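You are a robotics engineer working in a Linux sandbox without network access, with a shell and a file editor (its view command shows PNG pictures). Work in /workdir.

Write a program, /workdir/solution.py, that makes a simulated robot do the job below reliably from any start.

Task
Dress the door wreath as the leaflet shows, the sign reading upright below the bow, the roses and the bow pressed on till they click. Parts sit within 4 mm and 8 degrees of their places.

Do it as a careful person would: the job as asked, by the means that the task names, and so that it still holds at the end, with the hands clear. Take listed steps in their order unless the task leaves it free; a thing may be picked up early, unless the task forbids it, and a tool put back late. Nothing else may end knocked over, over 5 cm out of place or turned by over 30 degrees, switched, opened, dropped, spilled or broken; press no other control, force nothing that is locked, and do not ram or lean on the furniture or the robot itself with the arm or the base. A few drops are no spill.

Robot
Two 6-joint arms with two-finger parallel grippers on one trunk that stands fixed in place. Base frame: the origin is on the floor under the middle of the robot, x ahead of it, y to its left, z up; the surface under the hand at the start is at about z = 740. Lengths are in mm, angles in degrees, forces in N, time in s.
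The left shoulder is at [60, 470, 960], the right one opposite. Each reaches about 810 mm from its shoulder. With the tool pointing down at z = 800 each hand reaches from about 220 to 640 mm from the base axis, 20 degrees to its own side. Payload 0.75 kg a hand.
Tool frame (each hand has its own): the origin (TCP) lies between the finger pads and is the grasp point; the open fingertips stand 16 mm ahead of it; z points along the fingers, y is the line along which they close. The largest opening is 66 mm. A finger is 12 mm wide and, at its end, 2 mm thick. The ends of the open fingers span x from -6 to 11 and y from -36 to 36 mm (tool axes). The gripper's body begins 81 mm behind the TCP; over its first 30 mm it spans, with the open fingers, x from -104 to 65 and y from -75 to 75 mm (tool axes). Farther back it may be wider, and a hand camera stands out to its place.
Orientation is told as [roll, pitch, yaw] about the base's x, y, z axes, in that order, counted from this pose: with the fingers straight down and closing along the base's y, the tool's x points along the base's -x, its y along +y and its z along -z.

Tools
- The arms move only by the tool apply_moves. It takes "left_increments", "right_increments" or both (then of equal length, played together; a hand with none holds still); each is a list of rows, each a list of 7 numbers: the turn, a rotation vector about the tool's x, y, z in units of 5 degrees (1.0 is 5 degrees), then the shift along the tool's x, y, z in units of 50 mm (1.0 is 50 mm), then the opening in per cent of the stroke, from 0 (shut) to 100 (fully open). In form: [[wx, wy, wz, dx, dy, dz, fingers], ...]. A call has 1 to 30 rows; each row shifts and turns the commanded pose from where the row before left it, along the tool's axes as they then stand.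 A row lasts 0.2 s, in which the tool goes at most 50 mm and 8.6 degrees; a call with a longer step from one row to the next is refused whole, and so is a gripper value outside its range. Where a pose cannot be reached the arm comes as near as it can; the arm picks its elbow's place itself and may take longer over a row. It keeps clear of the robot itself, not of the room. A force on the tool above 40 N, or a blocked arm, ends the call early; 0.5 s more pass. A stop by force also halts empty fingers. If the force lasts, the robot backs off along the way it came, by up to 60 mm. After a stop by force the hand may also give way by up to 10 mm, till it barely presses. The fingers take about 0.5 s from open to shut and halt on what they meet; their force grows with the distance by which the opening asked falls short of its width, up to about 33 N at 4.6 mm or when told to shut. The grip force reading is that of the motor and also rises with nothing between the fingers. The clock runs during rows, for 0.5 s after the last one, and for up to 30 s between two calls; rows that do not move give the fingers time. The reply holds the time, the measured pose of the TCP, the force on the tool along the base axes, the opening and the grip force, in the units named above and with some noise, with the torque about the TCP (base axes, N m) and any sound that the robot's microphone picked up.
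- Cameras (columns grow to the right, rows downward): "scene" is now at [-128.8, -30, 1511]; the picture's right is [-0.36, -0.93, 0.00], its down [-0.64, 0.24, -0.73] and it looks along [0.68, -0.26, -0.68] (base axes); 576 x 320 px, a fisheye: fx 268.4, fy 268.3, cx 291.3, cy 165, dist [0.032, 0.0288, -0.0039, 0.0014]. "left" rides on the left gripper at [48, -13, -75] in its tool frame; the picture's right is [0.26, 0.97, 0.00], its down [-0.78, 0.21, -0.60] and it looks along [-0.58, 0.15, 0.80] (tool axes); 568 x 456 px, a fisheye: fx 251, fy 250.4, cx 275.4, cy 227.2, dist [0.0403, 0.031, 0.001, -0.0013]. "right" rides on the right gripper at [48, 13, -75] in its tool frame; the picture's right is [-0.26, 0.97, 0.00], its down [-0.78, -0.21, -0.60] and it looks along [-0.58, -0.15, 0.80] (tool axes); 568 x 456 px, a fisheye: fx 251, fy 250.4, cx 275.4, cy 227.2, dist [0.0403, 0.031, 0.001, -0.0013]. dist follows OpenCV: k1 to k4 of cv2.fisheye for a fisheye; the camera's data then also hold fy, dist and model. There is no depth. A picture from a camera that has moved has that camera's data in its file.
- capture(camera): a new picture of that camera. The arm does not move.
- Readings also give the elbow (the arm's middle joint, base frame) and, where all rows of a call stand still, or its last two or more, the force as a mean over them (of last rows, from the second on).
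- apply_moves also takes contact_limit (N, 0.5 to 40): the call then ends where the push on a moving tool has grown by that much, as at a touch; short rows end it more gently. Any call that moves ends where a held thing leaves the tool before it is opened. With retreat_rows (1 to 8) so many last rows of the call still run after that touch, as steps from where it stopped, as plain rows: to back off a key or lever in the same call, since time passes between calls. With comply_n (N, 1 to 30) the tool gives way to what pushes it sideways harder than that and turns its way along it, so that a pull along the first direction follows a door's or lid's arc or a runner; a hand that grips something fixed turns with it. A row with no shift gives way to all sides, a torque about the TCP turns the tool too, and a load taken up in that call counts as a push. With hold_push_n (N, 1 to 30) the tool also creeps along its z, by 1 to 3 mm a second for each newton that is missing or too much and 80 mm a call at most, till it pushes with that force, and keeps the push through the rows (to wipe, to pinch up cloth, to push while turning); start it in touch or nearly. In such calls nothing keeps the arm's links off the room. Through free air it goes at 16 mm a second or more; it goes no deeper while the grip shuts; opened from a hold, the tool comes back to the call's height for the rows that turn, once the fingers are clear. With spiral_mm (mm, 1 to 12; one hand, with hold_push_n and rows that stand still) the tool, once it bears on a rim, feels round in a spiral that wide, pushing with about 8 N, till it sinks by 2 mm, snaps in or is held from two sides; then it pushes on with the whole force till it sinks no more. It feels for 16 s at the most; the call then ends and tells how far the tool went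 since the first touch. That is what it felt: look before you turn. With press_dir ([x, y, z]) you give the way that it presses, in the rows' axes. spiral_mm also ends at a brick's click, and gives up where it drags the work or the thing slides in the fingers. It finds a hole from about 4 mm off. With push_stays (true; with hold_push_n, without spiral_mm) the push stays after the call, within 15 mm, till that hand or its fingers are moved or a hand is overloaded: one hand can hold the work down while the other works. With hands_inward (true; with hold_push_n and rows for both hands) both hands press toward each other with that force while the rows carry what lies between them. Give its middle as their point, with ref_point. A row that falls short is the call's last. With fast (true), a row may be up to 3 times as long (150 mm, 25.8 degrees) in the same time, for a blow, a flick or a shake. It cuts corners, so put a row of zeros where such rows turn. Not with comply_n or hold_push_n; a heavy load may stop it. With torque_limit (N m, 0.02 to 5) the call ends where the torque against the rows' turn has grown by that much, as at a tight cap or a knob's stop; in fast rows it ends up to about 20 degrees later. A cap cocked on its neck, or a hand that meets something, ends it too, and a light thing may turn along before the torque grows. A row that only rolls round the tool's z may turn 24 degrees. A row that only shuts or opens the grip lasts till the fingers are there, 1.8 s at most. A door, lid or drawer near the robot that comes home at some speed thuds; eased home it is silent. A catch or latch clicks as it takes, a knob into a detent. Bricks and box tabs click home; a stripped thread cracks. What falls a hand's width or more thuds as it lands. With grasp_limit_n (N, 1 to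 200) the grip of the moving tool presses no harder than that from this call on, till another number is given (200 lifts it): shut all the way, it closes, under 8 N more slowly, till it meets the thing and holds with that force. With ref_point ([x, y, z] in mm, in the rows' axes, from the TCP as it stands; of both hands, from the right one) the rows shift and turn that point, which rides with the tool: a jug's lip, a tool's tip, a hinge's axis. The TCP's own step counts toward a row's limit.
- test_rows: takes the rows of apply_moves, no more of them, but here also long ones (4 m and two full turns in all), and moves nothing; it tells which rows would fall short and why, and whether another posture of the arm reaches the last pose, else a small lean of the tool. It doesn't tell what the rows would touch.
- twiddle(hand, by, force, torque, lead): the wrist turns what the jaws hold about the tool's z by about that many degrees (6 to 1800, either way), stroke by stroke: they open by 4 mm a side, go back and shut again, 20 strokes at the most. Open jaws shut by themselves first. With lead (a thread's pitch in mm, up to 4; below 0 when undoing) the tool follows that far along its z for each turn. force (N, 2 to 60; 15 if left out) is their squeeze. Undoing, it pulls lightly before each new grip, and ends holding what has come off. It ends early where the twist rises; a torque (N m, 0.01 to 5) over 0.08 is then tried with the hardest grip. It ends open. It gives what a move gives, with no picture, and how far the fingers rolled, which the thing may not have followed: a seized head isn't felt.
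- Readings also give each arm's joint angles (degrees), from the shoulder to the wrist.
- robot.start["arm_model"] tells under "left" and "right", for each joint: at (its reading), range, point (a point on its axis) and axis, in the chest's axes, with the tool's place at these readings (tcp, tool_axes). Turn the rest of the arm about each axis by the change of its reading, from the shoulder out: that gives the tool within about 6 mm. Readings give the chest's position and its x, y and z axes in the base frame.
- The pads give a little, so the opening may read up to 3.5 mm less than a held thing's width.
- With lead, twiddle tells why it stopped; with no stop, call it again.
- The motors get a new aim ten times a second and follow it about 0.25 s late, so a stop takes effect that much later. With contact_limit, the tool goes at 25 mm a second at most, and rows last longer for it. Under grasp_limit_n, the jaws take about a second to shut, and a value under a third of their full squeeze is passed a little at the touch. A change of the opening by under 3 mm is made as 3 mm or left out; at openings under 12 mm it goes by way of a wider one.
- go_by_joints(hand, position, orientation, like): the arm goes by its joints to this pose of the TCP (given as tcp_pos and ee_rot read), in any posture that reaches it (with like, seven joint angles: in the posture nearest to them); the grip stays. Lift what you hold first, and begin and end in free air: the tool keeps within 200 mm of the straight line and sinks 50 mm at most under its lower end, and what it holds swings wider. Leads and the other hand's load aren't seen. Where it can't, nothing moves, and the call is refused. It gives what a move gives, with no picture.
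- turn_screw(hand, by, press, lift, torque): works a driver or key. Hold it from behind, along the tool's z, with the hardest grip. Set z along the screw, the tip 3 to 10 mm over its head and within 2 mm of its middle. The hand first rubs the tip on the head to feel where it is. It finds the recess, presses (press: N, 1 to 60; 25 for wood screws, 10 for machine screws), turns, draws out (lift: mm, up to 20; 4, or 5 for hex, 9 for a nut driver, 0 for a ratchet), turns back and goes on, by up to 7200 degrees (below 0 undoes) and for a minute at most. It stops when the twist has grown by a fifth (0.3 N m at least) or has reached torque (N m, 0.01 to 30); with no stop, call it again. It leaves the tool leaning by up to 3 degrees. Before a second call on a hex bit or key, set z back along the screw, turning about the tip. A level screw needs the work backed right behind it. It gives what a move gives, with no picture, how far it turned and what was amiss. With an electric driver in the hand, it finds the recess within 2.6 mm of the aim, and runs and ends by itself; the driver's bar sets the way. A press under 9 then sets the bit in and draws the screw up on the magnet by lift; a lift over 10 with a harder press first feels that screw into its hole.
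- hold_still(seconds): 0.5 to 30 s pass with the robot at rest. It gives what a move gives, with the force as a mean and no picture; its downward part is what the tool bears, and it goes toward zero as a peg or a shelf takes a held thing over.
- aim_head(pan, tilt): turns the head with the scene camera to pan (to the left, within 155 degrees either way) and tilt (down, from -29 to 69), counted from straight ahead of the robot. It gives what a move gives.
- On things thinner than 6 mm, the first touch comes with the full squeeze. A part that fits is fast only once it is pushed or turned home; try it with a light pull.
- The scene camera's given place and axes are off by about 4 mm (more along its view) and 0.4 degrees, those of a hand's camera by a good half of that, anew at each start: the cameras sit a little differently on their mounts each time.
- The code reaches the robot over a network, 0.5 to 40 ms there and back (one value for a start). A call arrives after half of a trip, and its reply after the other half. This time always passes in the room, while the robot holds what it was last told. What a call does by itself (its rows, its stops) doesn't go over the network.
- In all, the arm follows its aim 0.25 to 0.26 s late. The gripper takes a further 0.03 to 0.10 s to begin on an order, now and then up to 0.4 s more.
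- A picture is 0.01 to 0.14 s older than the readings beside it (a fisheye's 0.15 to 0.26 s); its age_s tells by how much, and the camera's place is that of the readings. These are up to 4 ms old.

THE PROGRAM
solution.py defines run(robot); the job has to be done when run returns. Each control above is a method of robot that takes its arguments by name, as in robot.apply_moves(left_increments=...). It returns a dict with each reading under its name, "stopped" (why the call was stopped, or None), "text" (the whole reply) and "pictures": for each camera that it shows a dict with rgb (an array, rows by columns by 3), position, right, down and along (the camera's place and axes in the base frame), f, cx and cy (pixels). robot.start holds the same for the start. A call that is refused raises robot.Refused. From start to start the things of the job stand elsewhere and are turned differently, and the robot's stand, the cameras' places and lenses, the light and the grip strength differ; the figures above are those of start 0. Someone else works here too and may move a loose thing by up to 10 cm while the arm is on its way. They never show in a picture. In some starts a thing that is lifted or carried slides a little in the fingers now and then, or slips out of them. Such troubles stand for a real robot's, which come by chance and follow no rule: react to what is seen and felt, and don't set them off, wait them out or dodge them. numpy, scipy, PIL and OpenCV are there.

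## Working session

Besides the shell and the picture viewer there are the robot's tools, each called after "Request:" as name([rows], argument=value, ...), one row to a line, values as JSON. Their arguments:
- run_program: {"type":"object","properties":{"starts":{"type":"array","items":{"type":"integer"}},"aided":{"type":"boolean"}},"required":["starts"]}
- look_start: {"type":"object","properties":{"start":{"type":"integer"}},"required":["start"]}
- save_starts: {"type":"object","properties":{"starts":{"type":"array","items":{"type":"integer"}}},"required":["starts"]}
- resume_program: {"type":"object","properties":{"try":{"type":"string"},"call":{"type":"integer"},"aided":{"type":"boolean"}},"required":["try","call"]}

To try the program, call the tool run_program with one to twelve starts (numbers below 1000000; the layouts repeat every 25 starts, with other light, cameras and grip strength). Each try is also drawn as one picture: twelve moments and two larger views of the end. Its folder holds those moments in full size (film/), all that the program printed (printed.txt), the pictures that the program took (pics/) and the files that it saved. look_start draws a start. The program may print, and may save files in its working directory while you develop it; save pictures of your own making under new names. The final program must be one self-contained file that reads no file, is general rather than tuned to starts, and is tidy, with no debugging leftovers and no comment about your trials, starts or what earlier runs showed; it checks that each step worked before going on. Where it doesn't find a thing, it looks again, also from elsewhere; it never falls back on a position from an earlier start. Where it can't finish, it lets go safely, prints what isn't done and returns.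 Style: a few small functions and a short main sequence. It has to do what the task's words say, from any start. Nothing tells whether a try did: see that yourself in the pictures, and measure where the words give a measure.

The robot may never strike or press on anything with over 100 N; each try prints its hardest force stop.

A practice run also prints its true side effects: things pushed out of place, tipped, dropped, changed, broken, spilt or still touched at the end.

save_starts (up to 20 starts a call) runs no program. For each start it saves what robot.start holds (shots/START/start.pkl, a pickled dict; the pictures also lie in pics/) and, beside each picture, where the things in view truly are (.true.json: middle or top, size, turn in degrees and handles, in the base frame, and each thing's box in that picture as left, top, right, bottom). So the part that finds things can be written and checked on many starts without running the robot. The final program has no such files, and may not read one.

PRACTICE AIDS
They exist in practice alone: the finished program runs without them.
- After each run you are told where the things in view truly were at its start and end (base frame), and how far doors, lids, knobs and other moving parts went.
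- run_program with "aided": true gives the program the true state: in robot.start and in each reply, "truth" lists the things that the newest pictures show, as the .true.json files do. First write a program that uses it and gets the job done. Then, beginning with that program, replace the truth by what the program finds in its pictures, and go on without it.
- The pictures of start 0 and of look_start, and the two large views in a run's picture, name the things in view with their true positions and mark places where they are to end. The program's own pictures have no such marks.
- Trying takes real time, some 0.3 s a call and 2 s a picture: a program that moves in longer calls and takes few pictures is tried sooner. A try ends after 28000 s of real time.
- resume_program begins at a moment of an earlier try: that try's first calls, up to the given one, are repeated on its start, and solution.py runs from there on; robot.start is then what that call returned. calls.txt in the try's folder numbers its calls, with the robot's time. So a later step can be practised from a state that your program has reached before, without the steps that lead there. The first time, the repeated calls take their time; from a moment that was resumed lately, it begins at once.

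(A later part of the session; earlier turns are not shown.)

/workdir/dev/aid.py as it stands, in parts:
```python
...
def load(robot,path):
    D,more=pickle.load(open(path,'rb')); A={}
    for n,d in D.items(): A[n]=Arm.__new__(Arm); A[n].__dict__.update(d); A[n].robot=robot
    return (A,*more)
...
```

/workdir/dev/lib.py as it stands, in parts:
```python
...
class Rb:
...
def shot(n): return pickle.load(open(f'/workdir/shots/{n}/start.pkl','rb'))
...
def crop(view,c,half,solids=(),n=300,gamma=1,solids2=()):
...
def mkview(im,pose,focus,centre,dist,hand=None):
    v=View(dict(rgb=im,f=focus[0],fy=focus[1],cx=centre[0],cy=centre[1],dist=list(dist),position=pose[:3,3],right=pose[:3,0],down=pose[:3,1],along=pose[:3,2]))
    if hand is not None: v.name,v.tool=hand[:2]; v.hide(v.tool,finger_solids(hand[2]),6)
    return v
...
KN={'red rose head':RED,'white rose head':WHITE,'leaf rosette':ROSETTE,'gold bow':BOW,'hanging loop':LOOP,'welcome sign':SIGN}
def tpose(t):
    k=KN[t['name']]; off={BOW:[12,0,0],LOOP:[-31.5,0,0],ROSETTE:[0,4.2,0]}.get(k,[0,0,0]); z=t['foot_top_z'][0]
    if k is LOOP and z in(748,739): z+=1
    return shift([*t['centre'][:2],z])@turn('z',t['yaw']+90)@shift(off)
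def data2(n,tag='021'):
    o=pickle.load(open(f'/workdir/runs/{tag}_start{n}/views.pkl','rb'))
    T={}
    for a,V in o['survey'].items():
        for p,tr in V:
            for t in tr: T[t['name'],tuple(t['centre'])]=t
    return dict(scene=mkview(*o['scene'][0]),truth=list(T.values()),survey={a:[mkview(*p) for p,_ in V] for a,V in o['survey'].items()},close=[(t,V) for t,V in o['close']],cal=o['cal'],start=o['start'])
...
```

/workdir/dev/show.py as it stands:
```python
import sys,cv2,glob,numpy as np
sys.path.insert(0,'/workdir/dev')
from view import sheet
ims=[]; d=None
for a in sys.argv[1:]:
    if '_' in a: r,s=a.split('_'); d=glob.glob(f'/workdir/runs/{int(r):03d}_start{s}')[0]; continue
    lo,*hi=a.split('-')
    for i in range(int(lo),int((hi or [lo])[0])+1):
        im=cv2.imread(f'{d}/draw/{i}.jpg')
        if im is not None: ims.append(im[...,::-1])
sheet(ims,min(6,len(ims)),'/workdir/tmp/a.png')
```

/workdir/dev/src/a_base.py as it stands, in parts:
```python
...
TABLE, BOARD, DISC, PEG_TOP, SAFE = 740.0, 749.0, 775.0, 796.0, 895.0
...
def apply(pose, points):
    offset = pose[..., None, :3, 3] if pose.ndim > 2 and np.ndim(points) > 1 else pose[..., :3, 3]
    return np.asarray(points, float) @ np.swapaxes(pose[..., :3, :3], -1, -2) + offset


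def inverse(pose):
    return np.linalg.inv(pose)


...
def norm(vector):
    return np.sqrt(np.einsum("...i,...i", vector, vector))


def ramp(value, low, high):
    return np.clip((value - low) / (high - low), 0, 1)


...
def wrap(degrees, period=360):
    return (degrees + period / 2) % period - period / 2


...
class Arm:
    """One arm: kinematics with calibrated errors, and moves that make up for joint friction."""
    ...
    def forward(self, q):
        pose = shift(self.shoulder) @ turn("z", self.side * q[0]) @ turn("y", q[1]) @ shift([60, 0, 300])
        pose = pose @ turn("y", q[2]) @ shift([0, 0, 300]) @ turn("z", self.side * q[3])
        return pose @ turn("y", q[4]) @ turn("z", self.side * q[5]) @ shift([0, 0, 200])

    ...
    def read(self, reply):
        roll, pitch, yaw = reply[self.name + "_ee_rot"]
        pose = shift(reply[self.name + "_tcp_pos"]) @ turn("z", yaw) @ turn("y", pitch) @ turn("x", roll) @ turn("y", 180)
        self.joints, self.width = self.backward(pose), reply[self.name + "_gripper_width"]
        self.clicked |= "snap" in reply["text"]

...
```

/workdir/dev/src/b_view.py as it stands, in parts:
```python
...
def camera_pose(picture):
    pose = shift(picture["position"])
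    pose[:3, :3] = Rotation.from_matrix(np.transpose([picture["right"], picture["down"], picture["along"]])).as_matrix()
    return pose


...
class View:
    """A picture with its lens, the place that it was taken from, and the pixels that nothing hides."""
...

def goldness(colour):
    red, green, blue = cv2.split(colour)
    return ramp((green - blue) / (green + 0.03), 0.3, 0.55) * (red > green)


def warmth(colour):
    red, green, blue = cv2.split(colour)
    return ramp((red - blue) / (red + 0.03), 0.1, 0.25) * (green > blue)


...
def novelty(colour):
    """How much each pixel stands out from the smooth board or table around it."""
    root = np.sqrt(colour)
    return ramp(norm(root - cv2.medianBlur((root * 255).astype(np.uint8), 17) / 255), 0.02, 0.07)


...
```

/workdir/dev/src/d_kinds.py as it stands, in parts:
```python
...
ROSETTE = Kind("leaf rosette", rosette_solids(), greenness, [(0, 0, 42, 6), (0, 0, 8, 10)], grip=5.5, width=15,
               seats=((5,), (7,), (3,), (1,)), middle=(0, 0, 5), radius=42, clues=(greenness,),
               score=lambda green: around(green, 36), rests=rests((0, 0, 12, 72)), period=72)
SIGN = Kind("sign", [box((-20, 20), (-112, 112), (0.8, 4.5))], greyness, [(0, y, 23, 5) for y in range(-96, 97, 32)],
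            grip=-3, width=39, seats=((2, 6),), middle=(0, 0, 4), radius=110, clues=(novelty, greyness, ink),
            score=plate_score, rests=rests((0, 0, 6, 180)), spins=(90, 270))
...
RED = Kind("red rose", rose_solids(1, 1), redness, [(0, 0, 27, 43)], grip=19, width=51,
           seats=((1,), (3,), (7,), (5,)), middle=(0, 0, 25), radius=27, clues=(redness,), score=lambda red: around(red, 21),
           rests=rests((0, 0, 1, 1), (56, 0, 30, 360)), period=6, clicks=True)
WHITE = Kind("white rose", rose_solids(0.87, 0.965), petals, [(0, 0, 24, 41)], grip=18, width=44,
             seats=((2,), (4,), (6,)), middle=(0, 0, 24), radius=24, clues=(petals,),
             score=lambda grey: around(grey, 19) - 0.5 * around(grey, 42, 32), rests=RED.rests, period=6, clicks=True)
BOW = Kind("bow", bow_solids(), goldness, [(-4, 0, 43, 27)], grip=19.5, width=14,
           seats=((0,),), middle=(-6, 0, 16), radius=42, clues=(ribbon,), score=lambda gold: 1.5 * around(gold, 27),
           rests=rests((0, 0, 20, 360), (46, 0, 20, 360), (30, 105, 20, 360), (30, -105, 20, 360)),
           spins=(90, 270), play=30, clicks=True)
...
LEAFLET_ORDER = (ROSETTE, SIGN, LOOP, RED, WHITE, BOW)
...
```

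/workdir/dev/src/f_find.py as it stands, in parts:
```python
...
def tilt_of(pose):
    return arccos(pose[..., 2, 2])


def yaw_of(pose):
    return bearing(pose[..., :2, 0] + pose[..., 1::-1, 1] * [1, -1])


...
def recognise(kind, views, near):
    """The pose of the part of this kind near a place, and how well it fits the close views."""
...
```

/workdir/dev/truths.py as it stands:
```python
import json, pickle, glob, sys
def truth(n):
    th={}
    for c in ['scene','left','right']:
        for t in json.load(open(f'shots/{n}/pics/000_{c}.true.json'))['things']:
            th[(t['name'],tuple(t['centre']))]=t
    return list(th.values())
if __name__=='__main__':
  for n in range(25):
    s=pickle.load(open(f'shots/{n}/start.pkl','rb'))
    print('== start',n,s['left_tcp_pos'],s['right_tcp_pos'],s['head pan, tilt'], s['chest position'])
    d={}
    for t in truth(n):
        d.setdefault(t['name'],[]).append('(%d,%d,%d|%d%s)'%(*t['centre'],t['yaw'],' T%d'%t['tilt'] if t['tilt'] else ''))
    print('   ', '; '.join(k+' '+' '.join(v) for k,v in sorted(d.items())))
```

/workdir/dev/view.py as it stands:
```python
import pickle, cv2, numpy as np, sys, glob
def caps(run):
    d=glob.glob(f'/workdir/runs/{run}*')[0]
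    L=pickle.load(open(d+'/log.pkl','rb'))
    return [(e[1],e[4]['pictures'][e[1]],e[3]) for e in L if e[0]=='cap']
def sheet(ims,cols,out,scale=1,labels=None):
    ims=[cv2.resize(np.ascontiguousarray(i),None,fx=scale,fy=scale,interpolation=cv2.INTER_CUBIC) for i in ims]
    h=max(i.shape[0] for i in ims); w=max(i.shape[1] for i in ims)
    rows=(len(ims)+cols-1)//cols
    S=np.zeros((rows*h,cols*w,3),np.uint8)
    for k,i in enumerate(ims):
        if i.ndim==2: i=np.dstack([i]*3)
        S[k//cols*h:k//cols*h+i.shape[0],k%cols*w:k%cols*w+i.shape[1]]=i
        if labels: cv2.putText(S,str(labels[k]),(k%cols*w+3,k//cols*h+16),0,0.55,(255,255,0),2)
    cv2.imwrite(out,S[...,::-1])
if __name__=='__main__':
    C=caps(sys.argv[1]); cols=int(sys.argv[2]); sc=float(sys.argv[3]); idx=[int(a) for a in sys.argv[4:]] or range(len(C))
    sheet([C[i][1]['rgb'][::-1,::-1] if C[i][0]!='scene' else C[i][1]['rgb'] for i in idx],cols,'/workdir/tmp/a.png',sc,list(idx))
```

```bash
cd /workdir; sed -n 12,28p runs/023_start3/notes.txt | cut -c1-200; echo; sed -n 34,58p runs/023_start8/notes.txt | cut -c1-200; echo; sed -n 36,58p runs/023_start0/notes.txt | cut -c1-200; echo;  sed -n 46,58p runs/023_start13/notes.txt | cut -c1-200; python3 - <<'EOF'
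import pickle
for n,c in((3,296),(8,584)):
    L=pickle.load(open(f'/workdir/runs/023_start{n}/log.pkl','rb'))
    for i in range(c-22,c+3):
        name,kw,r=L[i]
        if name!='capture': print(i+1,name,len(kw.get('right_increments',[])),r['time_s'],r['right_tcp_pos'],r['right_gripper_width'],r['right_grip_force'])
EOF
```

```text
[156] grab red rose 51.9 [1.8 0.7 0.6] [  18.7   29.8  118.9   58.2   52.9 -136.5]
[182] set down 1 [-1.4 -0.3 -0.2]
[190] after set down red rose 2.28 parterr [-1.9 -1.3  0.3] T 0 yaw 0
[205] inspect white rose 0.53 [ 448.9 -279.8  747.9] 0 -1 parterr [ 1.9  0.2 -1.1] T 0 yaw -1 #8
[217] grab white rose 44.5 [-0.4 -0.5  0.2] [  15.1   39.3   90.8   27.7   66.4 -133.1]
[245] set down 1 [-0.6  0.6 -0.4]
[253] after set down white rose 1.2 parterr [ 1.2 -1.1 -0.3] T 0 yaw -1
[268] inspect bow 0.49 [ 640.9 -248.6  748.4] 1 135 parterr [ 0.4  0.9 -0.6] T 0 yaw 0 #11
[280] grab bow 13.2 [-0.1  0.1 -2. ] [ 13.7  48.8  74.1  41.6  33.  -67.8]
[296]    >> [] stopped in row 15 (right hand): the held thing left the tool; the commanded pose is now the measured one
[296] TROUBLE the right arm stopped short: stopped in row 15 (right hand): the held thing left the tool; the commanded pose is now the measured one
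[316] inspect hanging loop 0.5 [ 579.7 -119.5  747.8] 1 0 parterr [-0.8  0.5 -0.2] T 1 yaw 0 #14
[332] grab hanging loop 14.6 [0.2 1.8 2.3] [ 31.2  53.9  61.9  14.3  41.  -27.3]
[359] set down 1 [-1.7  0.3 -1.4]
[360] set down 3 [-0.1  0.4 -1.9]
[367] after set down hanging loop 1.28 parterr [ 1.1 -0.7  0.2] T 1 yaw 10
[382] inspect red rose 0.64 [ 474.5 -192.3  748. ] 1 -103 parterr [ 1.5  0.7 -1. ] T 0 yaw 2 #17

[522] grab bow 13.3 [ 0.5 -1.2 -1. ] [ 34.1  32.8 107.8 -59.5  33.8 109.1]
[543] set down 1 [-1.4 -1.7 -2.1]
[544] set down 3 [-1.1 -1.7 -3. ]
[551] after set down bow 1.18 parterr [3.4 2.1 0.7] T 0 yaw -1
[566] inspect hanging loop 0.53 [ 654.8 -358.8  747.8] 1 123 parterr [ 4.5  1.2 -0.2] T 1 yaw 2 #26
[581] grab hanging loop 14.2 [-0.3 -0.4 -0.5] [ 17.5  50.6  73.3 -39.2  39.3  72.3]
[584]    >> [] stopped in row 6 (right hand): the held thing left the tool; the commanded pose is now the measured one
[584] TROUBLE the right arm stopped short: stopped in row 6 (right hand): the held thing left the tool; the commanded pose is now the measured one
[606] inspect leaf rosette 0.51 [472.5 386.1 747.5] 1 28 parterr [-3.9 -0.8 -1.5] T 0 yaw 1 #29
[618] grab leaf rosette 14.9 [-0.6  0.6 -0.2] [ 20.7  33.9 103.1 -27.5  50.2 117.3]
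[652] after set down leaf rosette 1.85 parterr [-7.6  0.1 -1.6] T 0 yaw -9
[668] inspect red rose 0.66 [ 497.2 -186.5  749.9] 0 -149 parterr [1.2 0.5 0.9] T 0 yaw 1 #32
[683] grab red rose 51.5 [-0.   0.7  0.5] [  16.5   51.    73.7   50.8   71.  -123.5]
[709] set down 1 [0.2 0.7 0.1]
[717] after set down red rose 1.93 parterr [ 4.  -2.2  0.3] T 0 yaw -2
[732] inspect white rose 0.49 [ 345.9 -256.3  751. ] 1 73 parterr [ 3.9 -0.3  2. ] T 0 yaw 0 #35
[747] grab white rose 45.2 [ 0.  -1.2 -2.1] [ 59.3  27.1 129.6 -71.8  48.7 145.5]
[773] set down 1 [ 0.2  0.5 -0.6]
[781] after set down white rose 1.3 parterr [ 1.7  1.1 -0. ] T 0 yaw -1
[796] inspect bow 0.31 [ 505.3 -279.   748.4] 7 68 parterr [ 2.5 -1.5 -0.6] T 0 yaw 7 #38
[811] grab bow 13.3 [ 0.1 -0.3 -0.5] [  13.2   56.5   57.4   24.4   93.  -151.7]
[820] TROUBLE the right arm stopped short: out of reach
[828] set down 1 [ 1.2 -1.  -0.8]
[855] inspect white rose 0.57 [ 413.8 -241.2  751.4] 1 -5 parterr [1.8 0.8 2.4] T 0 yaw -1 #41
[867] grab white rose 44.6 [-0.4  0.  -1. ] [  16.    34.7  103.6   47.1   57.4 -130.2]

[562] grab hanging loop 15.1 [-0.6  0.2 -1.9] [ 46.3  54.   60.7   3.5  51.1 -22. ]
[588] set down 1 [-0.8  0.1 -0.2]
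[596] after set down hanging loop 3.09 parterr [0.4 3.7 1.3] T 1 yaw 11
[612] inspect leaf rosette 0.57 [499.1 145.6 749.9] 0 75 parterr [-0.8  0.5  0.9] T 0 yaw 0 #29
[629] grab leaf rosette 14.0 [-1.6  1.5 -0.3] [ 26.4  42.6  89.9  51.6  36.8 -95.5]
[655] set down 1 [-2.2 -0.5  0.2]
[663] after set down leaf rosette 1.61 parterr [2.7 0.6 0.5] T 0 yaw -2
[679] inspect red rose 0.61 [ 468.3 -307.9  748.4] 1 8 parterr [-0.7  1.1 -0.6] T 0 yaw 2 #32
[698] grab red rose 51.5 [1.2 1.2 0.8] [ 34.9  37.8  93.9 -35.7  60.5 118.6]
[737]    >> ['heard: thud'] None
[740] after set down red rose 0.85 parterr [-17.4  83.8   0.4] T 0 yaw 1
[755] inspect white rose 0.51 [ 570.9 -218.   749.7] 1 -40 parterr [-0.1  1.   0.7] T 0 yaw 0 #35
[770] grab white rose 45.1 [ 0.6 -0.2  0.6] [ 39.3  46.2  84.  -64.8  42.8 101.6]
[796] set down 1 [ 0.3  0.  -0.8]
[804] after set down white rose 1.81 parterr [-0.4  0.8  0. ] T 0 yaw 2
[823] ring 0.6 [489.7 -69.2 775.3] 0.1 [-0.3  0.8  0.3] ringerr [-0.3  0.8] 0.1 #36
[823] note right [('red', 585, -299, 0.99), ('red', 588, -455, 0.98), ('red', 369, -257, 0.98), ('whi', 486, -299, 0.8), ('whi', 414, -386, 0.79), ('whi', 531, -350, 0.73), ('han', 477, -80, 1.16)]
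[837] inspect white rose 0.49 [ 477.  -297.4  749.5] 0 9 parterr [0.  0.6 0.5] T 0 yaw -1 #39
[850] grab white rose 0.0 [2.8 1.8 2.8] [ 39.8  34.4 106.7 -62.8  46.8 119.9]
[850] TROUBLE the fingers did not close on the white rose as they should
[857] real time 639.2329018115997 cpu 40.146861044 pictures 177

[753] set down 1 [-0.5  0.4  0.2]
[761] after set down red rose 0.94 parterr [-0.1 -0.8 -0. ] T 0 yaw 0
[776] inspect white rose 0.54 [ 516.8 -291.7  749.9] 0 7 parterr [ 0.8 -0.7  0.9] T 0 yaw 3 #35
[788] grab white rose 44.9 [ 0.5  1.8 -1.8] [ 38.6  43.5  88.2 -53.1  58.8 122.7]
[814] set down 1 [-0.3  1.2  0. ]
[822] after set down white rose 1.29 parterr [ 1.9  0.2 -0.1] T 0 yaw -2
[837] inspect bow 0.48 [ 583.7 -339.6  749.7] 1 0 parterr [ 1.7 -0.6  0.7] T 0 yaw 0 #38
[849] grab bow 0.0 [ 0.1 -0.4 -1.7] [   4.9   47.8   74.3   30.9   59.1 -103.6]
[849] TROUBLE the fingers did not close on the bow as they should
[870] inspect white rose 0.48 [ 634.8 -258.9  749.4] 1 1 parterr [-0.2 -0.9  0.4] T 0 yaw -1 #41
[882] grab white rose 44.3 [0.9 1.3 1.3] [ 11.1  52.5  71.1  52.6  43.5 -93.5]
[909] set down 1 [-0.2  0.3 -0.6]
[917] after set down white rose 1.89 parterr [-1.1  1.1  0.8] T 0 yaw -2
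275 apply_moves 7 346.2 [639.3, -253.9, 827.0] 34.4 0.1
276 apply_moves 1 346.9 [639.3, -253.9, 826.6] 34.4 0.0
278 apply_moves 7 348.9 [639.4, -255.4, 789.7] 34.4 0.1
279 apply_moves 1 350.4 [639.5, -254.9, 789.7] 13.2 19.1
280 apply_moves 2 351.3 [639.3, -254.8, 789.7] 13.2 19.1
281 apply_moves 1 352.1 [639.3, -254.8, 789.6] 13.2 19.6
283 apply_moves 7 354.0 [639.6, -254.4, 819.3] 13.2 19.3
284 apply_moves 1 354.7 [639.7, -254.4, 819.6] 13.2 18.9
286 apply_moves 7 356.7 [639.3, -254.4, 897.0] 13.2 19.9
287 apply_moves 1 357.4 [639.3, -254.4, 897.3] 13.2 19.4
289 apply_moves 4 358.8 [567.1, -247.5, 887.1] 13.2 18.6
290 apply_moves 1 359.5 [566.6, -247.0, 887.6] 13.2 19.1
292 apply_moves 6 361.2 [612.8, -320.3, 863.6] 13.2 20.0
293 apply_moves 1 361.9 [613.3, -320.9, 863.5] 13.2 19.6
295 apply_moves 5 363.5 [638.5, -255.0, 895.4] 13.2 18.8
296 apply_moves 17 367.8 [394.0, -47.5, 884.6] 0.0 0.0
297 apply_moves 1 368.8 [393.4, -47.6, 884.4] 20.0 0.1
298 apply_moves 2 369.7 [393.4, -47.6, 884.5] 20.0 0.0
299 apply_moves 2 370.6 [393.1, -46.7, 892.2] 20.0 0.1
563 apply_moves 9 694.2 [597.7, -322.6, 896.5] 34.2 0.0
564 apply_moves 4 695.6 [597.2, -323.4, 865.3] 34.2 0.0
565 apply_moves 1 696.3 [597.2, -323.4, 865.0] 34.2 0.1
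567 apply_moves 1 697.8 [596.9, -323.2, 864.4] 34.2 0.1
568 apply_moves 2 698.8 [596.8, -323.2, 864.1] 34.2 0.0
569 apply_moves 4 700.1 [596.0, -323.7, 893.1] 34.2 0.1
570 apply_moves 10 702.7 [648.4, -365.4, 893.0] 34.2 0.1
571 apply_moves 1 703.4 [648.6, -365.6, 893.1] 34.2 0.1
573 apply_moves 8 705.6 [649.5, -366.9, 804.0] 34.2 0.1
574 apply_moves 1 706.3 [649.6, -367.1, 803.4] 34.2 0.1
576 apply_moves 6 708.1 [650.1, -368.5, 768.7] 34.2 0.1
577 apply_moves 2 709.0 [650.2, -368.5, 768.8] 34.2 0.0
578 apply_moves 2 710.0 [648.6, -366.6, 767.4] 34.2 0.0
579 apply_moves 2 710.9 [649.4, -367.6, 768.4] 34.2 0.0
580 apply_moves 1 712.3 [649.7, -367.6, 768.7] 14.2 19.5
581 apply_moves 2 713.2 [648.9, -367.9, 768.6] 14.2 18.9
582 apply_moves 1 714.0 [649.0, -367.9, 768.8] 14.2 19.0
584 apply_moves 7 716.2 [648.8, -367.0, 792.8] 0.0 25.7
585 apply_moves 1 717.5 [648.8, -367.0, 792.7] 20.0 0.0
586 apply_moves 2 718.5 [648.7, -367.0, 792.7] 20.0 0.1
587 apply_moves 8 720.6 [647.4, -366.1, 886.3] 20.0 0.0
```

```bash
cd /workdir; grep -n "inspect" runs/023_start*/notes.txt | awk '{ for(i=1;i<=NF;i++) if ($i ~ /^0\.[0-9]+$/) { if ($i<0.42) print; break } }' | cut -c1-200; sed -n 14,34p runs/023_start0/notes.txt | cut -c1-170
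```

```text
runs/023_start0/notes.txt:30:[465] inspect white rose 0.41 [ 399.  -523.1  740.6] 1 -8 parterr [-0.   0.9  0.6] T 0 yaw 1 #20
runs/023_start0/notes.txt:34:[530] inspect bow 0.21 [ 344.9 -193.8  741. ] 59 85 parterr [-12.3  -7.3  -8. ] T 0 yaw -156 #23
runs/023_start16/notes.txt:34:[502] inspect bow 0.25 [ 346.  -120.5  737.3] 23 -94 parterr [-10.   -4.5 -11.7] T 0 yaw -4 #23
runs/023_start16/notes.txt:39:[575] inspect leaf rosette 0.35 [730.5 392.8 741.1] 0 55 parterr [-1.   0.7  1.1] T 0 yaw -1 #29
runs/023_start16/notes.txt:54:[790] inspect bow 0.24 [ 346.4 -117.6  737.2] 21 -88 parterr [ -9.6  -1.6 -11.8] T 0 yaw 2 #39
runs/023_start3/notes.txt:38:[525] inspect bow 0.22 [416.7 -77.1 750.9] 3 156 parterr [ 0.2 -2.8  1.9] T 0 yaw 54 #24
runs/023_start3/notes.txt:57:[806] inspect bow 0.37 [416.6 -72.9 750.5] 1 102 parterr [0.1 1.3 1.5] T 0 yaw 0 #40
runs/023_start8/notes.txt:33:[508] inspect bow 0.3 [ 505.5 -277.2  748.1] 6 66 parterr [ 2.5 -1.6 -0.9] T 0 yaw 6 #23
runs/023_start8/notes.txt:53:[796] inspect bow 0.31 [ 505.3 -279.   748.4] 7 68 parterr [ 2.5 -1.5 -0.6] T 0 yaw 7 #38
[194] after set down red rose 1.64 parterr [-1.4  2.8  0. ] T 0 yaw 0
[209] inspect white rose 0.46 [ 435.6 -257.2  750.5] 2 54 parterr [-1.4 -0.2  1.5] T 0 yaw -1 #8
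[225] grab white rose 45.4 [-1.  -0.6 -1.4] [ 43.6  32.7 104.6 -43.5  48.6 109.4]
[259] after set down white rose 1.1 parterr [-4.4  1.8 -0. ] T 0 yaw -2
[274] inspect bow 0.47 [ 664.8 -392.9  750. ] 1 -92 parterr [0.  0.1 1. ] T 0 yaw -1 #11
[289] grab bow 14.3 [-1.7 -0.4 -1.6] [ 17.2  46.2  85.9 -78.3  27.3  82.5]
[317] set down 1 [-0.2 -2.5  0.2]
[325] after set down bow 1.26 parterr [-4.6  3.1  0.4] T 0 yaw -1
[340] inspect hanging loop 0.51 [ 579.2 -269.   749.3] 2 0 parterr [-1.3  1.   1.3] T 1 yaw 0 #14
[353] grab hanging loop 15.1 [1.6 0.8 1.3] [ 17.5  43.3  83.9  20.6  34.2 -52.4]
[379] set down 1 [ 0.  -0.1 -0.5]
[387] after set down hanging loop 3.71 parterr [-3.2  3.8  1.3] T 1 yaw -2
[402] inspect red rose 0.63 [ 412.4 -379.6  748.7] 1 -133 parterr [ 0.4  1.4 -0.3] T 0 yaw 0 #17
[415] grab red rose 51.0 [ 0.5 -0.  -1.7] [ 31.3  31.5 110.  -38.7  59.4 135.7]
[442] set down 1 [-2.   0.5 -1.1]
[450] after set down red rose 2.27 parterr [ 1.6  1.8 -0.2] T 0 yaw -1
[465] inspect white rose 0.41 [ 399.  -523.1  740.6] 1 -8 parterr [-0.   0.9  0.6] T 0 yaw 1 #20
[481] grab white rose 44.5 [-1.1 -0.7 -2.4] [ 12.   36.6 109.5 -42.7  67.3 143.2]
[507] set down 1 [ 0.8  0.8 -0.1]
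[515] after set down white rose 3.3 parterr [-2.4  1.8  0. ] T 0 yaw 2
[530] inspect bow 0.21 [ 344.9 -193.8  741. ] 59 85 parterr [-12.3  -7.3  -8. ] T 0 yaw -156 #23
```

```bash
cd /workdir; python3 dev/show.py 23_0 21-23 9-11 23_16 21-23 23_3 22-24 23_8 21-23 23_3 38-40
```

```text
(no output)
```

View /workdir/tmp/a.png

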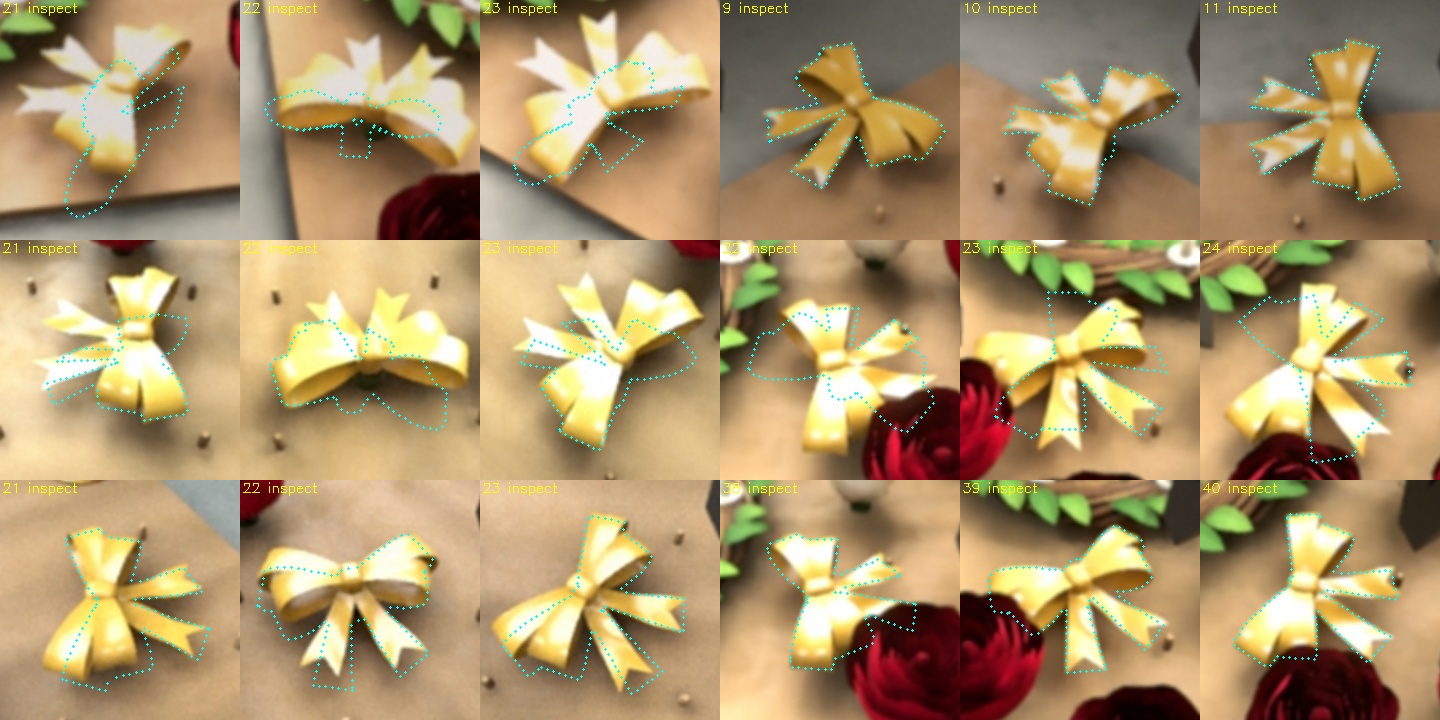

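```bash
cd /workdir; ls runs/023_start0/pics | head -4; cat runs/023_start0/pics/$(ls runs/023_start0/pics | grep json | sed -n 5p) | head -c 900; cat tmp/det.py | head -40; cat tmp/c1.py tmp/f2.py | head -50
```

```text
000_left.json
000_left.png
000_right.json
000_right.png
{"position": [353.2, -151.0, 1034.4], "right": [-0.4868, 0.8729, 0.0333], "down": [0.6178, 0.3171, 0.7196], "along": [0.6176, 0.3709, -0.6936], "f": 251.0, "cx": 275.4, "cy": 227.2, "fy": 250.4, "dist": [0.0403, 0.031, 0.001, -0.0013], "model": "fisheye", "age_s": 0.161}exec(open('/workdir/dev/lib.py').read())
for n in map(int,sys.argv[1:]):
    D=data2(n); B=tboard(n); B[2,3]=BOARD; ring=np.array([t for t in D['truth'] if 'vine' in t['name']][0]['centre'],float); line=f'{n}: '
    def weight(kind,places):
        x,y,_=np.moveaxis(apply(inverse(B),places),-1,0)
        on=abs(norm((places-ring)[...,:2])-100)<(45 if kind is ROSETTE else 35)
        return np.where(on,.3,1)*np.where((x>190)&(y>-230)|(y>420)|(x<-190),.5,1)
    for side,a in((1,'right'),(-1,'left')):
        t0=time.time(); S=spot(D['survey'][a],grid(B[:3,3]+[30,-side*270,0],(300,380)),weight,{k:len(k.seats) for k in LEAFLET_ORDER},[]); dt=time.time()-t0
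        last=None; line+=f' {a.upper()} '
        for k,P,s in S:
            p=middle_of(k,P); T=[t for t in D['truth'] if KN.get(t['name']) is k]
            d=min([norm((p-(apply(tpose(t),k.middle) if t['tilt']<5 else t['centre']))[:2]) for t in T] or [99])
            if k is not last: line+='|'+k.name[:3]+' '; last=k
            line+=f'{s*100:.0f}'+(' ' if d<30 else 'X ' if s<=SURE else f'X{(p-B[:3,3])[:2].round()} ')
    print(line,round(dt,1))
exec(open('/workdir/dev/lib.py').read())
ims=[]
for n in(1,2,13,16,22,24):
    start,L,K=runlog(f'020_start{n}')
    t=[t for t in truth0(n) if 'vine' in t['name']][0]; c=np.array([*t['centre'][:2],DISC])
    for name in('left','right'):
        a=Arm(Rb(start),name); a.width=66
        V=[View(r['pictures'][name],a) for nm,kw,r in L[:90] if nm=='capture' and kw['camera']==name][:9]
        t0=time.time(); e,ring,sc=calibrate(a,V,c)
        print(n,name,len(V),(ring[:3,3]-c).round(1),round(wrap(bearing(ring[:,0])-t['yaw'],45),1),e[:6].round(1),(e-K[name][0])[:9].round(1),np.round(sc,2),round(time.time()-t0,1))
        a.errors=e; v=V[-1]; v.pose=a.eye(v.joints,e)
        p=min(apply(ring,PEGS),key=lambda p:norm(p-v.pose[:3,3]))
        ims.append(crop(v,p+10*UP,18,[s+p for s in peg_solids()],280))
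sheet(ims,6,'tmp/a.png')
exec(open('/workdir/dev/lib.py').read())
ims=[]; lab=[]; R={}
def cases():
    for n in range(12):
        for t,V in data2(n)['close']:
            tt=[x for _,x in V if x]
            if tt and norm(np.subtract(tt[0]['centre'],tt[-1]['centre']))<1 and norm(np.subtract(tt[0]['centre'],t['centre']))<25: yield n,tt[0],[mkview(*p) for p,_ in V]
    for n in(13,16,22,24):
        for t,V,T in data(n)['close']:
            if V and T[-1] and norm(np.subtract(T[-1]['centre'],t['centre']))<2: yield n,t,V
only=sys.argv[1:]
rng=np.random.default_rng(0)
for n,t,V in cases():
    k=KN[t['name']]
    if only and not any(o in k.name for o in only): continue
    P=tpose(t); near=apply(P,k.middle) if t['tilt']<5 else np.array(t['centre'],float); near=near+rng.normal(0,7,3); near[2]=k.level
    t0=time.time(); Q,s=recognise(k,V,near); dt=time.time()-t0
    e=Q[:3,3]-P[:3,3]; dy=wrap(bearing(Q[:,0])-bearing(P[:,0]),{ROSETTE:72,RED:1e-3,WHITE:1e-3,SIGN:180}.get(k,360))
    bad=abs(tilt_of(Q)-t['tilt'])>10 or t['tilt']<5 and (norm(e)>5 or abs(dy)>4)
    R.setdefault(k.name,[]).append((norm(e) if t['tilt']<5 else np.nan,s,dt))
    if bad or t['tilt']>5:
        print(n,k.name,'BAD' if bad else '',t['tilt'],round(tilt_of(Q)),e.round(1),round(dy),round(s,2),'mid z',round(apply(Q,k.middle)[2]),'toward',round(wrap(bearing(Q[:,2])-bearing(Q[:,0]))))
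        for v in V[:3:2]: ims.append(crop(v,apply(Q,k.middle),125 if k is SIGN else 55,[apply(Q,s) for s in k.solids],220)); lab.append(f'{n} {s:.2f} T{t["tilt"]}')
for k,r in R.items(): r=np.array(r); print(k,len(r),'err med/max',np.nanmedian(r[:,0]).round(1),np.nanmax(r[:,0]).round(1),'score min/med',r[:,1].min().round(2),np.median(r[:,1]).round(2),'time',r[:,2].mean().round(1))
sheet(ims[:48],8,'tmp/a.png',1,lab)
```

```bash
cd /workdir; ls runs/023_start0/pics | grep png | sed -n '1,8p;100,104p' | tr '\n' ' '; sed -n '1,8p;525,531p' runs/023_start0/calls.txt | cut -c1-120; du -sh runs; df -h . | tail -1
```

```text
000_left.png 000_right.png 000_scene.png 006_scene.png 009_right.png 014_right.png 019_right.png 025_right.png 483_right.png 494_right.png 499_right.png 505_right.png 510_right.png 1 2.4 s apply_moves
2 6.5 s apply_moves
3 7.8 s aim_head
4 8.8 s hold_still
5 8.8 s capture
6 12.8 s apply_moves
7 13.6 s apply_moves
8 13.6 s capture
525 653.4 s capture
526 654.8 s apply_moves
527 657.1 s apply_moves
528 658.5 s apply_moves
529 659.2 s apply_moves
530 659.2 s capture
531 662.4 s apply_moves
3.1G	runs
/dev/vda        252G  5.7G   76G   8% /
```

```bash
cd /workdir; cat >> dev/lib.py <<'EOF'
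import json, os
class Replay:
    """Views of a finished run by call number (as in notes.txt)."""
    def __init__(s,run,start):
        s.d=glob.glob(f'/workdir/runs/{run:03d}_start{start}')[0]; s.L=pickle.load(open(s.d+'/log.pkl','rb'))
        st=dict(shot(0)); st['pictures']={a:s.pic(0,a) for a in('left','right')}
        s.arms={a:Arm(Rb(shot(0)),a) for a in('left','right')}
        if os.path.exists(s.d+'/cal.pkl'):
            for a,(e,b,m) in pickle.load(open(s.d+'/cal.pkl','rb')).items(): s.arms[a].errors,s.arms[a].base,s.arms[a].mount=e,b,m
        else:
            for h in pickle.load(open(s.d+'/hand.pkl','rb')): s.arms[h['hand'][0][0][5][0]].errors=h['errors']
            for a,arm in s.arms.items():
                n=[n for n in s.caps(1,200) if s.L[n-1][1]['camera']==a][0]; arm.read(s.L[n-2][2]); arm.mount=inverse(arm.forward(arm.joints))@camera_pose(s.pic(n+1,a))
    def pic(s,n,a):
        f=f'{s.d}/pics/{n:03d}_{a}'; p=json.load(open(f+'.json')); p['rgb']=cv2.imread(f+'.png')[...,::-1]; return p
    def caps(s,a,b): return [n for n in range(a,min(b,len(s.L))+1) if s.L[n-1][0]=='capture']
    def view(s,n):
        a=s.L[n-1][1]['camera']
        if a=='scene': return View(s.pic(n+1,a))
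        s.arms[a].read(s.L[n-2][2]); return View(s.pic(n+1,a),s.arms[a])
    def truth(s,n): return s.L[n-1][2].get('truth',[])
    def last(s,n,count=3): return [s.view(c) for c in s.caps(max(1,n-80),n)[-count:]]
EOF
cat > tmp/mkC.py <<'EOF'
exec(open('/workdir/dev/lib.py').read())
import re
def pk(v): return (rgb0(v),v.pose,v.focus,v.centre,v.dist,('',v.tool,v.w))
OUT=[]
for n in range(12):
    for t,V in data2(n)['close']:
        tt=[x for _,x in V if x]
        if tt and norm(np.subtract(tt[0]['centre'],tt[-1]['centre']))<1 and norm(np.subtract(tt[0]['centre'],t['centre']))<25: OUT.append((f'21_{n}',tt[0],[p for p,_ in V]))
for n in(13,16,22,24):
    o=pickle.load(open(f'/workdir/runs/020_start{n}/views.pkl','rb'))
    for t,V in o['close']:
        if V and V[-1][1] and norm(np.subtract(V[-1][1]['centre'],t['centre']))<2: OUT.append((f'20_{n}',t,[p for p,_ in V]))
KK={k.name:k for k in LEAFLET_ORDER}
for n in(0,3,5,8,13,16,21):
    R=Replay(23,n)
    for l in open(R.d+'/notes.txt'):
        m=re.match(r'\[(\d+)\] inspect ([a-z ]+) [\d.]+ \[ *([-\d.]+) +([-\d.]+)',l)
        if m:
            c=int(m[1]); k=KK[m[2]]; caps=R.caps(c-20,c)[-3:]; T=[t for t in R.truth(caps[-1]) if KN.get(t['name']) is k]
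            if not T: continue
            t=min(T,key=lambda t:norm(np.subtract(t['centre'][:2],[float(m[3]),float(m[4])]))); V=[]
            for q in caps:
                v=R.view(q); a=R.L[q-1][1]['camera']; V.append((R.pic(q+1,a)['rgb'].copy(),v.pose,v.focus,v.centre,v.dist,(a,v.tool,R.arms[a].width)))
            OUT.append((f'23_{n}',t,V))
for k in LEAFLET_ORDER:
    S=[o for o in OUT if KN[o[1]['name']] is k]; print(k.name,len(S)); pickle.dump(S,open(f'tmp/C_{k.name[:3]}.pkl','wb'))
EOF
python3 tmp/mkC.py
cat > tmp/f3.py <<'EOF'
exec(open('/workdir/dev/lib.py').read())
if len(sys.argv)>2: exec(open(sys.argv[2]).read())
ims=[]; lab=[]; rng=np.random.default_rng(0)
for nm in sys.argv[1].split(','):
  r=[]
  for n,t,V in pickle.load(open(f'tmp/C_{nm}.pkl','rb')):
    k=KN[t['name']]; V=[mkview(*p) for p in V]
    P=tpose(t); near=apply(P,k.middle) if t['tilt']<5 else np.array(t['centre'],float); near=near+rng.normal(0,7,3); near[2]=BOARD+k.middle[2]-2
    t0=time.time(); Q,s=recognise(k,V,near); dt=time.time()-t0
    e=Q[:3,3]-P[:3,3]; dy=wrap(yaw_of(Q)-yaw_of(P),{ROSETTE:72,RED:1e-3,WHITE:1e-3,SIGN:180}.get(k,360))
    bad=abs(tilt_of(Q)-t['tilt'])>(6 if t['tilt']>5 else 4) or t['tilt']<5 and (norm(e)>6 or abs(dy)>4)
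    r.append((norm(e) if t['tilt']<5 else np.nan,s,dt))
    if bad or t['tilt']>5 or s<.36:
        print(n,k.name,'BAD' if bad else '',t['tilt'],round(tilt_of(Q)),e.round(1),round(dy),round(s,2))
        if bad or s<.36:
          for v in V[:3:2]: ims.append(crop(v,apply(Q,k.middle),125 if k is SIGN else 55,[apply(Q,s) for s in k.solids],220)); lab.append(f'{n} {s:.2f} T{t["tilt"]}')
  r=np.array(r); print(k.name,len(r),'err med/max',np.nanmedian(r[:,0]).round(1),np.nanmax(r[:,0]).round(1),'score min/10%/med',np.percentile(r[:,1],[0,10,50]).round(2),'time',r[:,2].mean().round(1))
if ims: sheet(ims[:48],8,'tmp/a.png',1,lab)
EOF
python3 tmp/f3.py bow
```

```text
Traceback (most recent call last):
  File "/workdir/tmp/mkC.py", line 15, in <module>
    R=Replay(23,n)
  File "<string>", line 58, in __init__
  File "<string>", line 60, in pic
FileNotFoundError: [Errno 2] No such file or directory: '/workdir/runs/023_start0/pics/052_left.json'
Traceback (most recent call last):
  File "/workdir/tmp/f3.py", line 6, in <module>
    for n,t,V in pickle.load(open(f'tmp/C_{nm}.pkl','rb')):
                             ~~~~^^^^^^^^^^^^^^^^^^^^^^^^
FileNotFoundError: [Errno 2] No such file or directory: 'tmp/C_bow.pkl'
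```

```bash
cd /workdir; ls runs/023_start0/pics | grep png | tr '\n' ' ' | cut -c1-900; ls runs/023_start0/pics | grep -c png;  ls runs/022_start7/pics | grep -c png; grep -c capture runs/023_start0/calls.txt; grep capture runs/023_start0/calls.txt | head -40 | cut -d' ' -f1 | tr '\n' ' '
```

```text
000_left.png 000_right.png 000_scene.png 006_scene.png 009_right.png 014_right.png 019_right.png 025_right.png 031_right.png 037_right.png 042_right.png 046_right.png 051_right.png 057_scene.png 061_left.png 065_left.png 070_left.png 076_left.png 082_left.png 087_left.png 091_left.png 097_left.png 102_left.png 108_scene.png 111_right.png 115_right.png 118_right.png 121_right.png 125_right.png 128_right.png 133_left.png 136_left.png 140_left.png 143_left.png 146_left.png 150_left.png 156_right.png 162_right.png 167_right.png 174_right.png 177_right.png 187_right.png 190_right.png 194_right.png 197_right.png 200_right.png 206_right.png 211_right.png 223_right.png 229_right.png 234_right.png 240_right.png 246_right.png 249_right.png 259_right.png 262_right.png 265_right.png 268_right.png 272_right.png 277_right.png 282_right.png 293_right.png 298_right.png 304_right.png 309_right.png 316_ri
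180
494
177
5 8 12 16 21 26 31 35 39 43 48 51 55 59 64 69 73 77 82 86 91 94 97 100 103 106 109 113 116 119 122 125 128 133 138 143 149 152 161 164 
```

```bash
cd /workdir; python3 - <<'EOF'
s=open('dev/lib.py').read()
s=s.replace("""        st=dict(shot(0)); st['pictures']={a:s.pic(0,a) for a in('left','right')}
""","""        F=sorted((f for f in glob.glob(s.d+'/pics/*.png') if '/000_' not in f),key=lambda f:int(os.path.basename(f).split('_')[0]))
        s.files=dict(zip(s.caps(1,99999),F))
""")
s=s.replace("f=f'{s.d}/pics/{n:03d}_{a}'; p","f=s.files[n][:-4]; p").replace("s.pic(n+1,a)","s.pic(n,a)")
open('dev/lib.py','w').write(s)
s=open('tmp/mkC.py').read().replace("R.pic(q+1,a)","R.pic(q,a)"); open('tmp/mkC.py','w').write(s)
EOF
python3 tmp/mkC.py; python3 tmp/f3.py bow
```

```text
leaf rosette 27
sign 16
hanging loop 30
red rose 47
white rose 73
bow 36
21_1 bow  33 32 [ 4.2  2.9 29.3] 3 0.48
20_22 bow  48 49 [-1.4 10.3  9.3] -5 0.26
20_24 bow  48 45 [ 0.4 11.6 13.1] -1 0.45
23_0 bow BAD 0 0 [-4.9  5.8  1.4] 0 0.47
23_0 bow BAD 0 30 [-21.3   6.5 -13.8] 0 0.21
23_3 bow BAD 0 1 [-5.9  1.9  0.7] 0 0.37
23_3 bow BAD 0 1 [-6.   2.2  0.7] 0 0.37
23_5 bow BAD 0 0 [0.5 6.4 2. ] 0 0.51
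23_5 bow BAD 0 1 [-5.2  3.1  1.4] 1 0.49
23_16 bow BAD 0 1 [ 0.2 10.  -0.3] 1 0.5
23_16 bow BAD 0 37 [-18.2  -3.    5.6] -90 0.22
23_16 bow BAD 0 27 [-14.3   5.4 -13.7] 2 0.25
23_21 bow BAD 0 0 [ 1.8 -6.   1.8] -1 0.52
bow 36 err med/max 4.6 26.2 score min/10%/med [0.21 0.31 0.49] time 1.5
```

```bash
cd /workdir; sed -i 's/norm(e)>6 or/norm(e)>11 or/' tmp/f3.py
cat > tmp/v1.py <<'EOF'
def sheen(colour):
    red, green, blue = cv2.split(colour)
    return np.maximum(goldness(colour),ramp(green/cv2.medianBlur((green*255).astype(np.uint8),101).clip(20)*255,1.1,1.35)*(red>green*.95))
BOW.feature=sheen
BOW.clues=(lambda c:(0.7*sheen(c)+0.3*warmth(c))*(0.3+0.7*novelty(c)),)
EOF
cat > tmp/v2.py <<'EOF'
def sheen(colour):
    red, green, blue = cv2.split(colour)
    return 0.5*goldness(colour)+2*np.minimum(red,green)
BOW.feature=sheen
EOF
cat > tmp/v3.py <<'EOF'
def sheen(colour):
    red, green, blue = cv2.split(colour)
    return np.maximum(ramp((green - blue) / (green + 0.03), 0.3, 0.55) * (red > green),ramp(green,0.75,0.88))
goldness=sheen
BOW.feature=sheen
EOF
(python3 tmp/f3.py bow tmp/v1.py > tmp/o1 &  python3 tmp/f3.py bow tmp/v2.py > tmp/o2; wait); python3 tmp/f3.py bow tmp/v3.py > tmp/o3; tail -n 12 tmp/o1 tmp/o2 tmp/o3
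```

```text
==> tmp/o1 <==
21_1 bow  33 32 [ 4.2  2.9 29.4] 3 0.5
20_22 bow  48 50 [-2.6  9.9 10. ] -7 0.25
20_24 bow  48 45 [ 0.4 11.7 13. ] -1 0.45
23_16 bow BAD 0 35 [ 0.7 -6.7 15.3] 24 0.23
23_16 bow BAD 0 30 [ 0.4 -7.6 14.6] 21 0.24
bow 36 err med/max 4.7 16.7 score min/10%/med [0.23 0.47 0.54] time 1.9

==> tmp/o2 <==
21_1 bow  33 32 [ 4.1  2.9 29.3] 3 0.44
20_22 bow  48 51 [-3.5 11.8  9.5] -27 0.23
20_24 bow  48 45 [ 0.3 11.7 12.9] -1 0.41
bow 36 err med/max 4.7 9.9 score min/10%/med [0.23 0.46 0.53] time 2.2

==> tmp/o3 <==
21_1 bow  33 32 [ 4.   3.  29.6] 3 0.48
20_22 bow  48 49 [-1.2 10.4  9.1] -5 0.26
20_24 bow  48 45 [ 0.4 11.7 13. ] -1 0.45
bow 36 err med/max 4.7 10.0 score min/10%/med [0.26 0.49 0.53] time 1.5
```

```bash
cd /workdir; python3 - <<'EOF'
s=open('dev/src/b_view.py').read()
s=s.replace('''def goldness(colour):
    red, green, blue = cv2.split(colour)
    return ramp((green - blue) / (green + 0.03), 0.3, 0.55) * (red > green)
''','''def goldness(colour):
    """Golden, or glaring as satin does."""
    red, green, blue = cv2.split(colour)
    return np.maximum(ramp((green - blue) / (green + 0.03), 0.3, 0.55) * (red > green), ramp(green, 0.75, 0.88))
''')
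open('dev/src/b_view.py','w').write(s)
EOF
(python3 tmp/det.py 0 1 2 3 4 5 > tmp/o1 & python3 tmp/det.py 6 7 8 9 10 11 > tmp/o2; wait); cat tmp/o1 tmp/o2 | sed 's/|whi[^|]*//g; s/|red[^|]*//g; s/|lea[^|]*//g'; python3 tmp/f3.py bow
```

```text
0:  RIGHT |sig 36X 32X 26X |bow 86 34X 32X |han 118 30X 28X  LEFT |sig 92 |bow 37X 36X 36X |han 55X[-159.  379.] 39X 26X  2.1
1:  RIGHT |sig 40X 27X |bow 94 42X 42X |han 115 42X 30X  LEFT |sig 85 35X |bow 53X[138. -83.] 42X 42X |han 39X 37X  2.1
2:  RIGHT |sig 38X 36X 27X |bow 91 42X 32X |han 146 37X 29X  LEFT |sig 70 |bow 34X 31X 31X |han 35X 31X 27X  2.1
3:  RIGHT |sig 56X[-186. -281.] 27X |bow 101 42X 37X |han 116 30X 29X  LEFT |sig 100 |bow 33X 31X 30X |han 41X 30X 26X  2.0
4:  RIGHT |sig 27X 26X 26X |bow 87 34X 28X |han 126 26X  LEFT |sig 89 28X |bow 33X 32X 31X |han 60X[-150.  385.] 34X  2.0
5:  RIGHT |sig 32X 32X 27X |bow 90 42X 30X |han 138 27X 26X  LEFT |sig 74 30X |bow 32X 31X 28X |han 32X  2.0
6:  RIGHT |sig 54X[-183. -323.] 27X |bow 74 42X 40X |han 112 29X 27X  LEFT |sig 76 30X |bow 44X[-60.  31.] 42X 40X |han 40X 34X 25X  2.9
7:  RIGHT |sig 36X 27X 27X |bow 101 42X 32X |han 130 25X  LEFT |sig 79 30X 26X |bow 29X 28X 28X |han 34X  2.9
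8:  RIGHT |sig 32X 31X 29X |bow 101 42X 37X |han 109 42X 30X  LEFT |sig 86 29X 27X |bow 31X 28X 27X |han 40X 29X  1.9
9:  RIGHT |sig 29X 26X |bow 90 34X 30X |han 111 30X 27X  LEFT |sig 94 33X 25X |bow 33X 32X 31X |han 58X[-159.  382.] 35X 30X  1.9
10:  RIGHT |sig 55X[-189. -152.] 34X 26X |bow 101 42X 37X |han 125 29X 29X  LEFT |sig 80 31X |bow 36X 36X 35X |han 36X 36X  1.9
11:  RIGHT |sig 30X 27X 27X |bow 83 37X 27X |han 140 38X 28X  LEFT |sig 91 |bow 30X 28X 28X |han 38X 33X 26X  1.9
21_1 bow  33 32 [ 4.   3.  29.6] 3 0.48
20_22 bow  48 49 [-1.2 10.4  9.1] -5 0.26
20_24 bow  48 45 [ 0.4 11.7 13. ] -1 0.45
bow 36 err med/max 4.7 10.0 score min/10%/med [0.26 0.49 0.53] time 2.2
```

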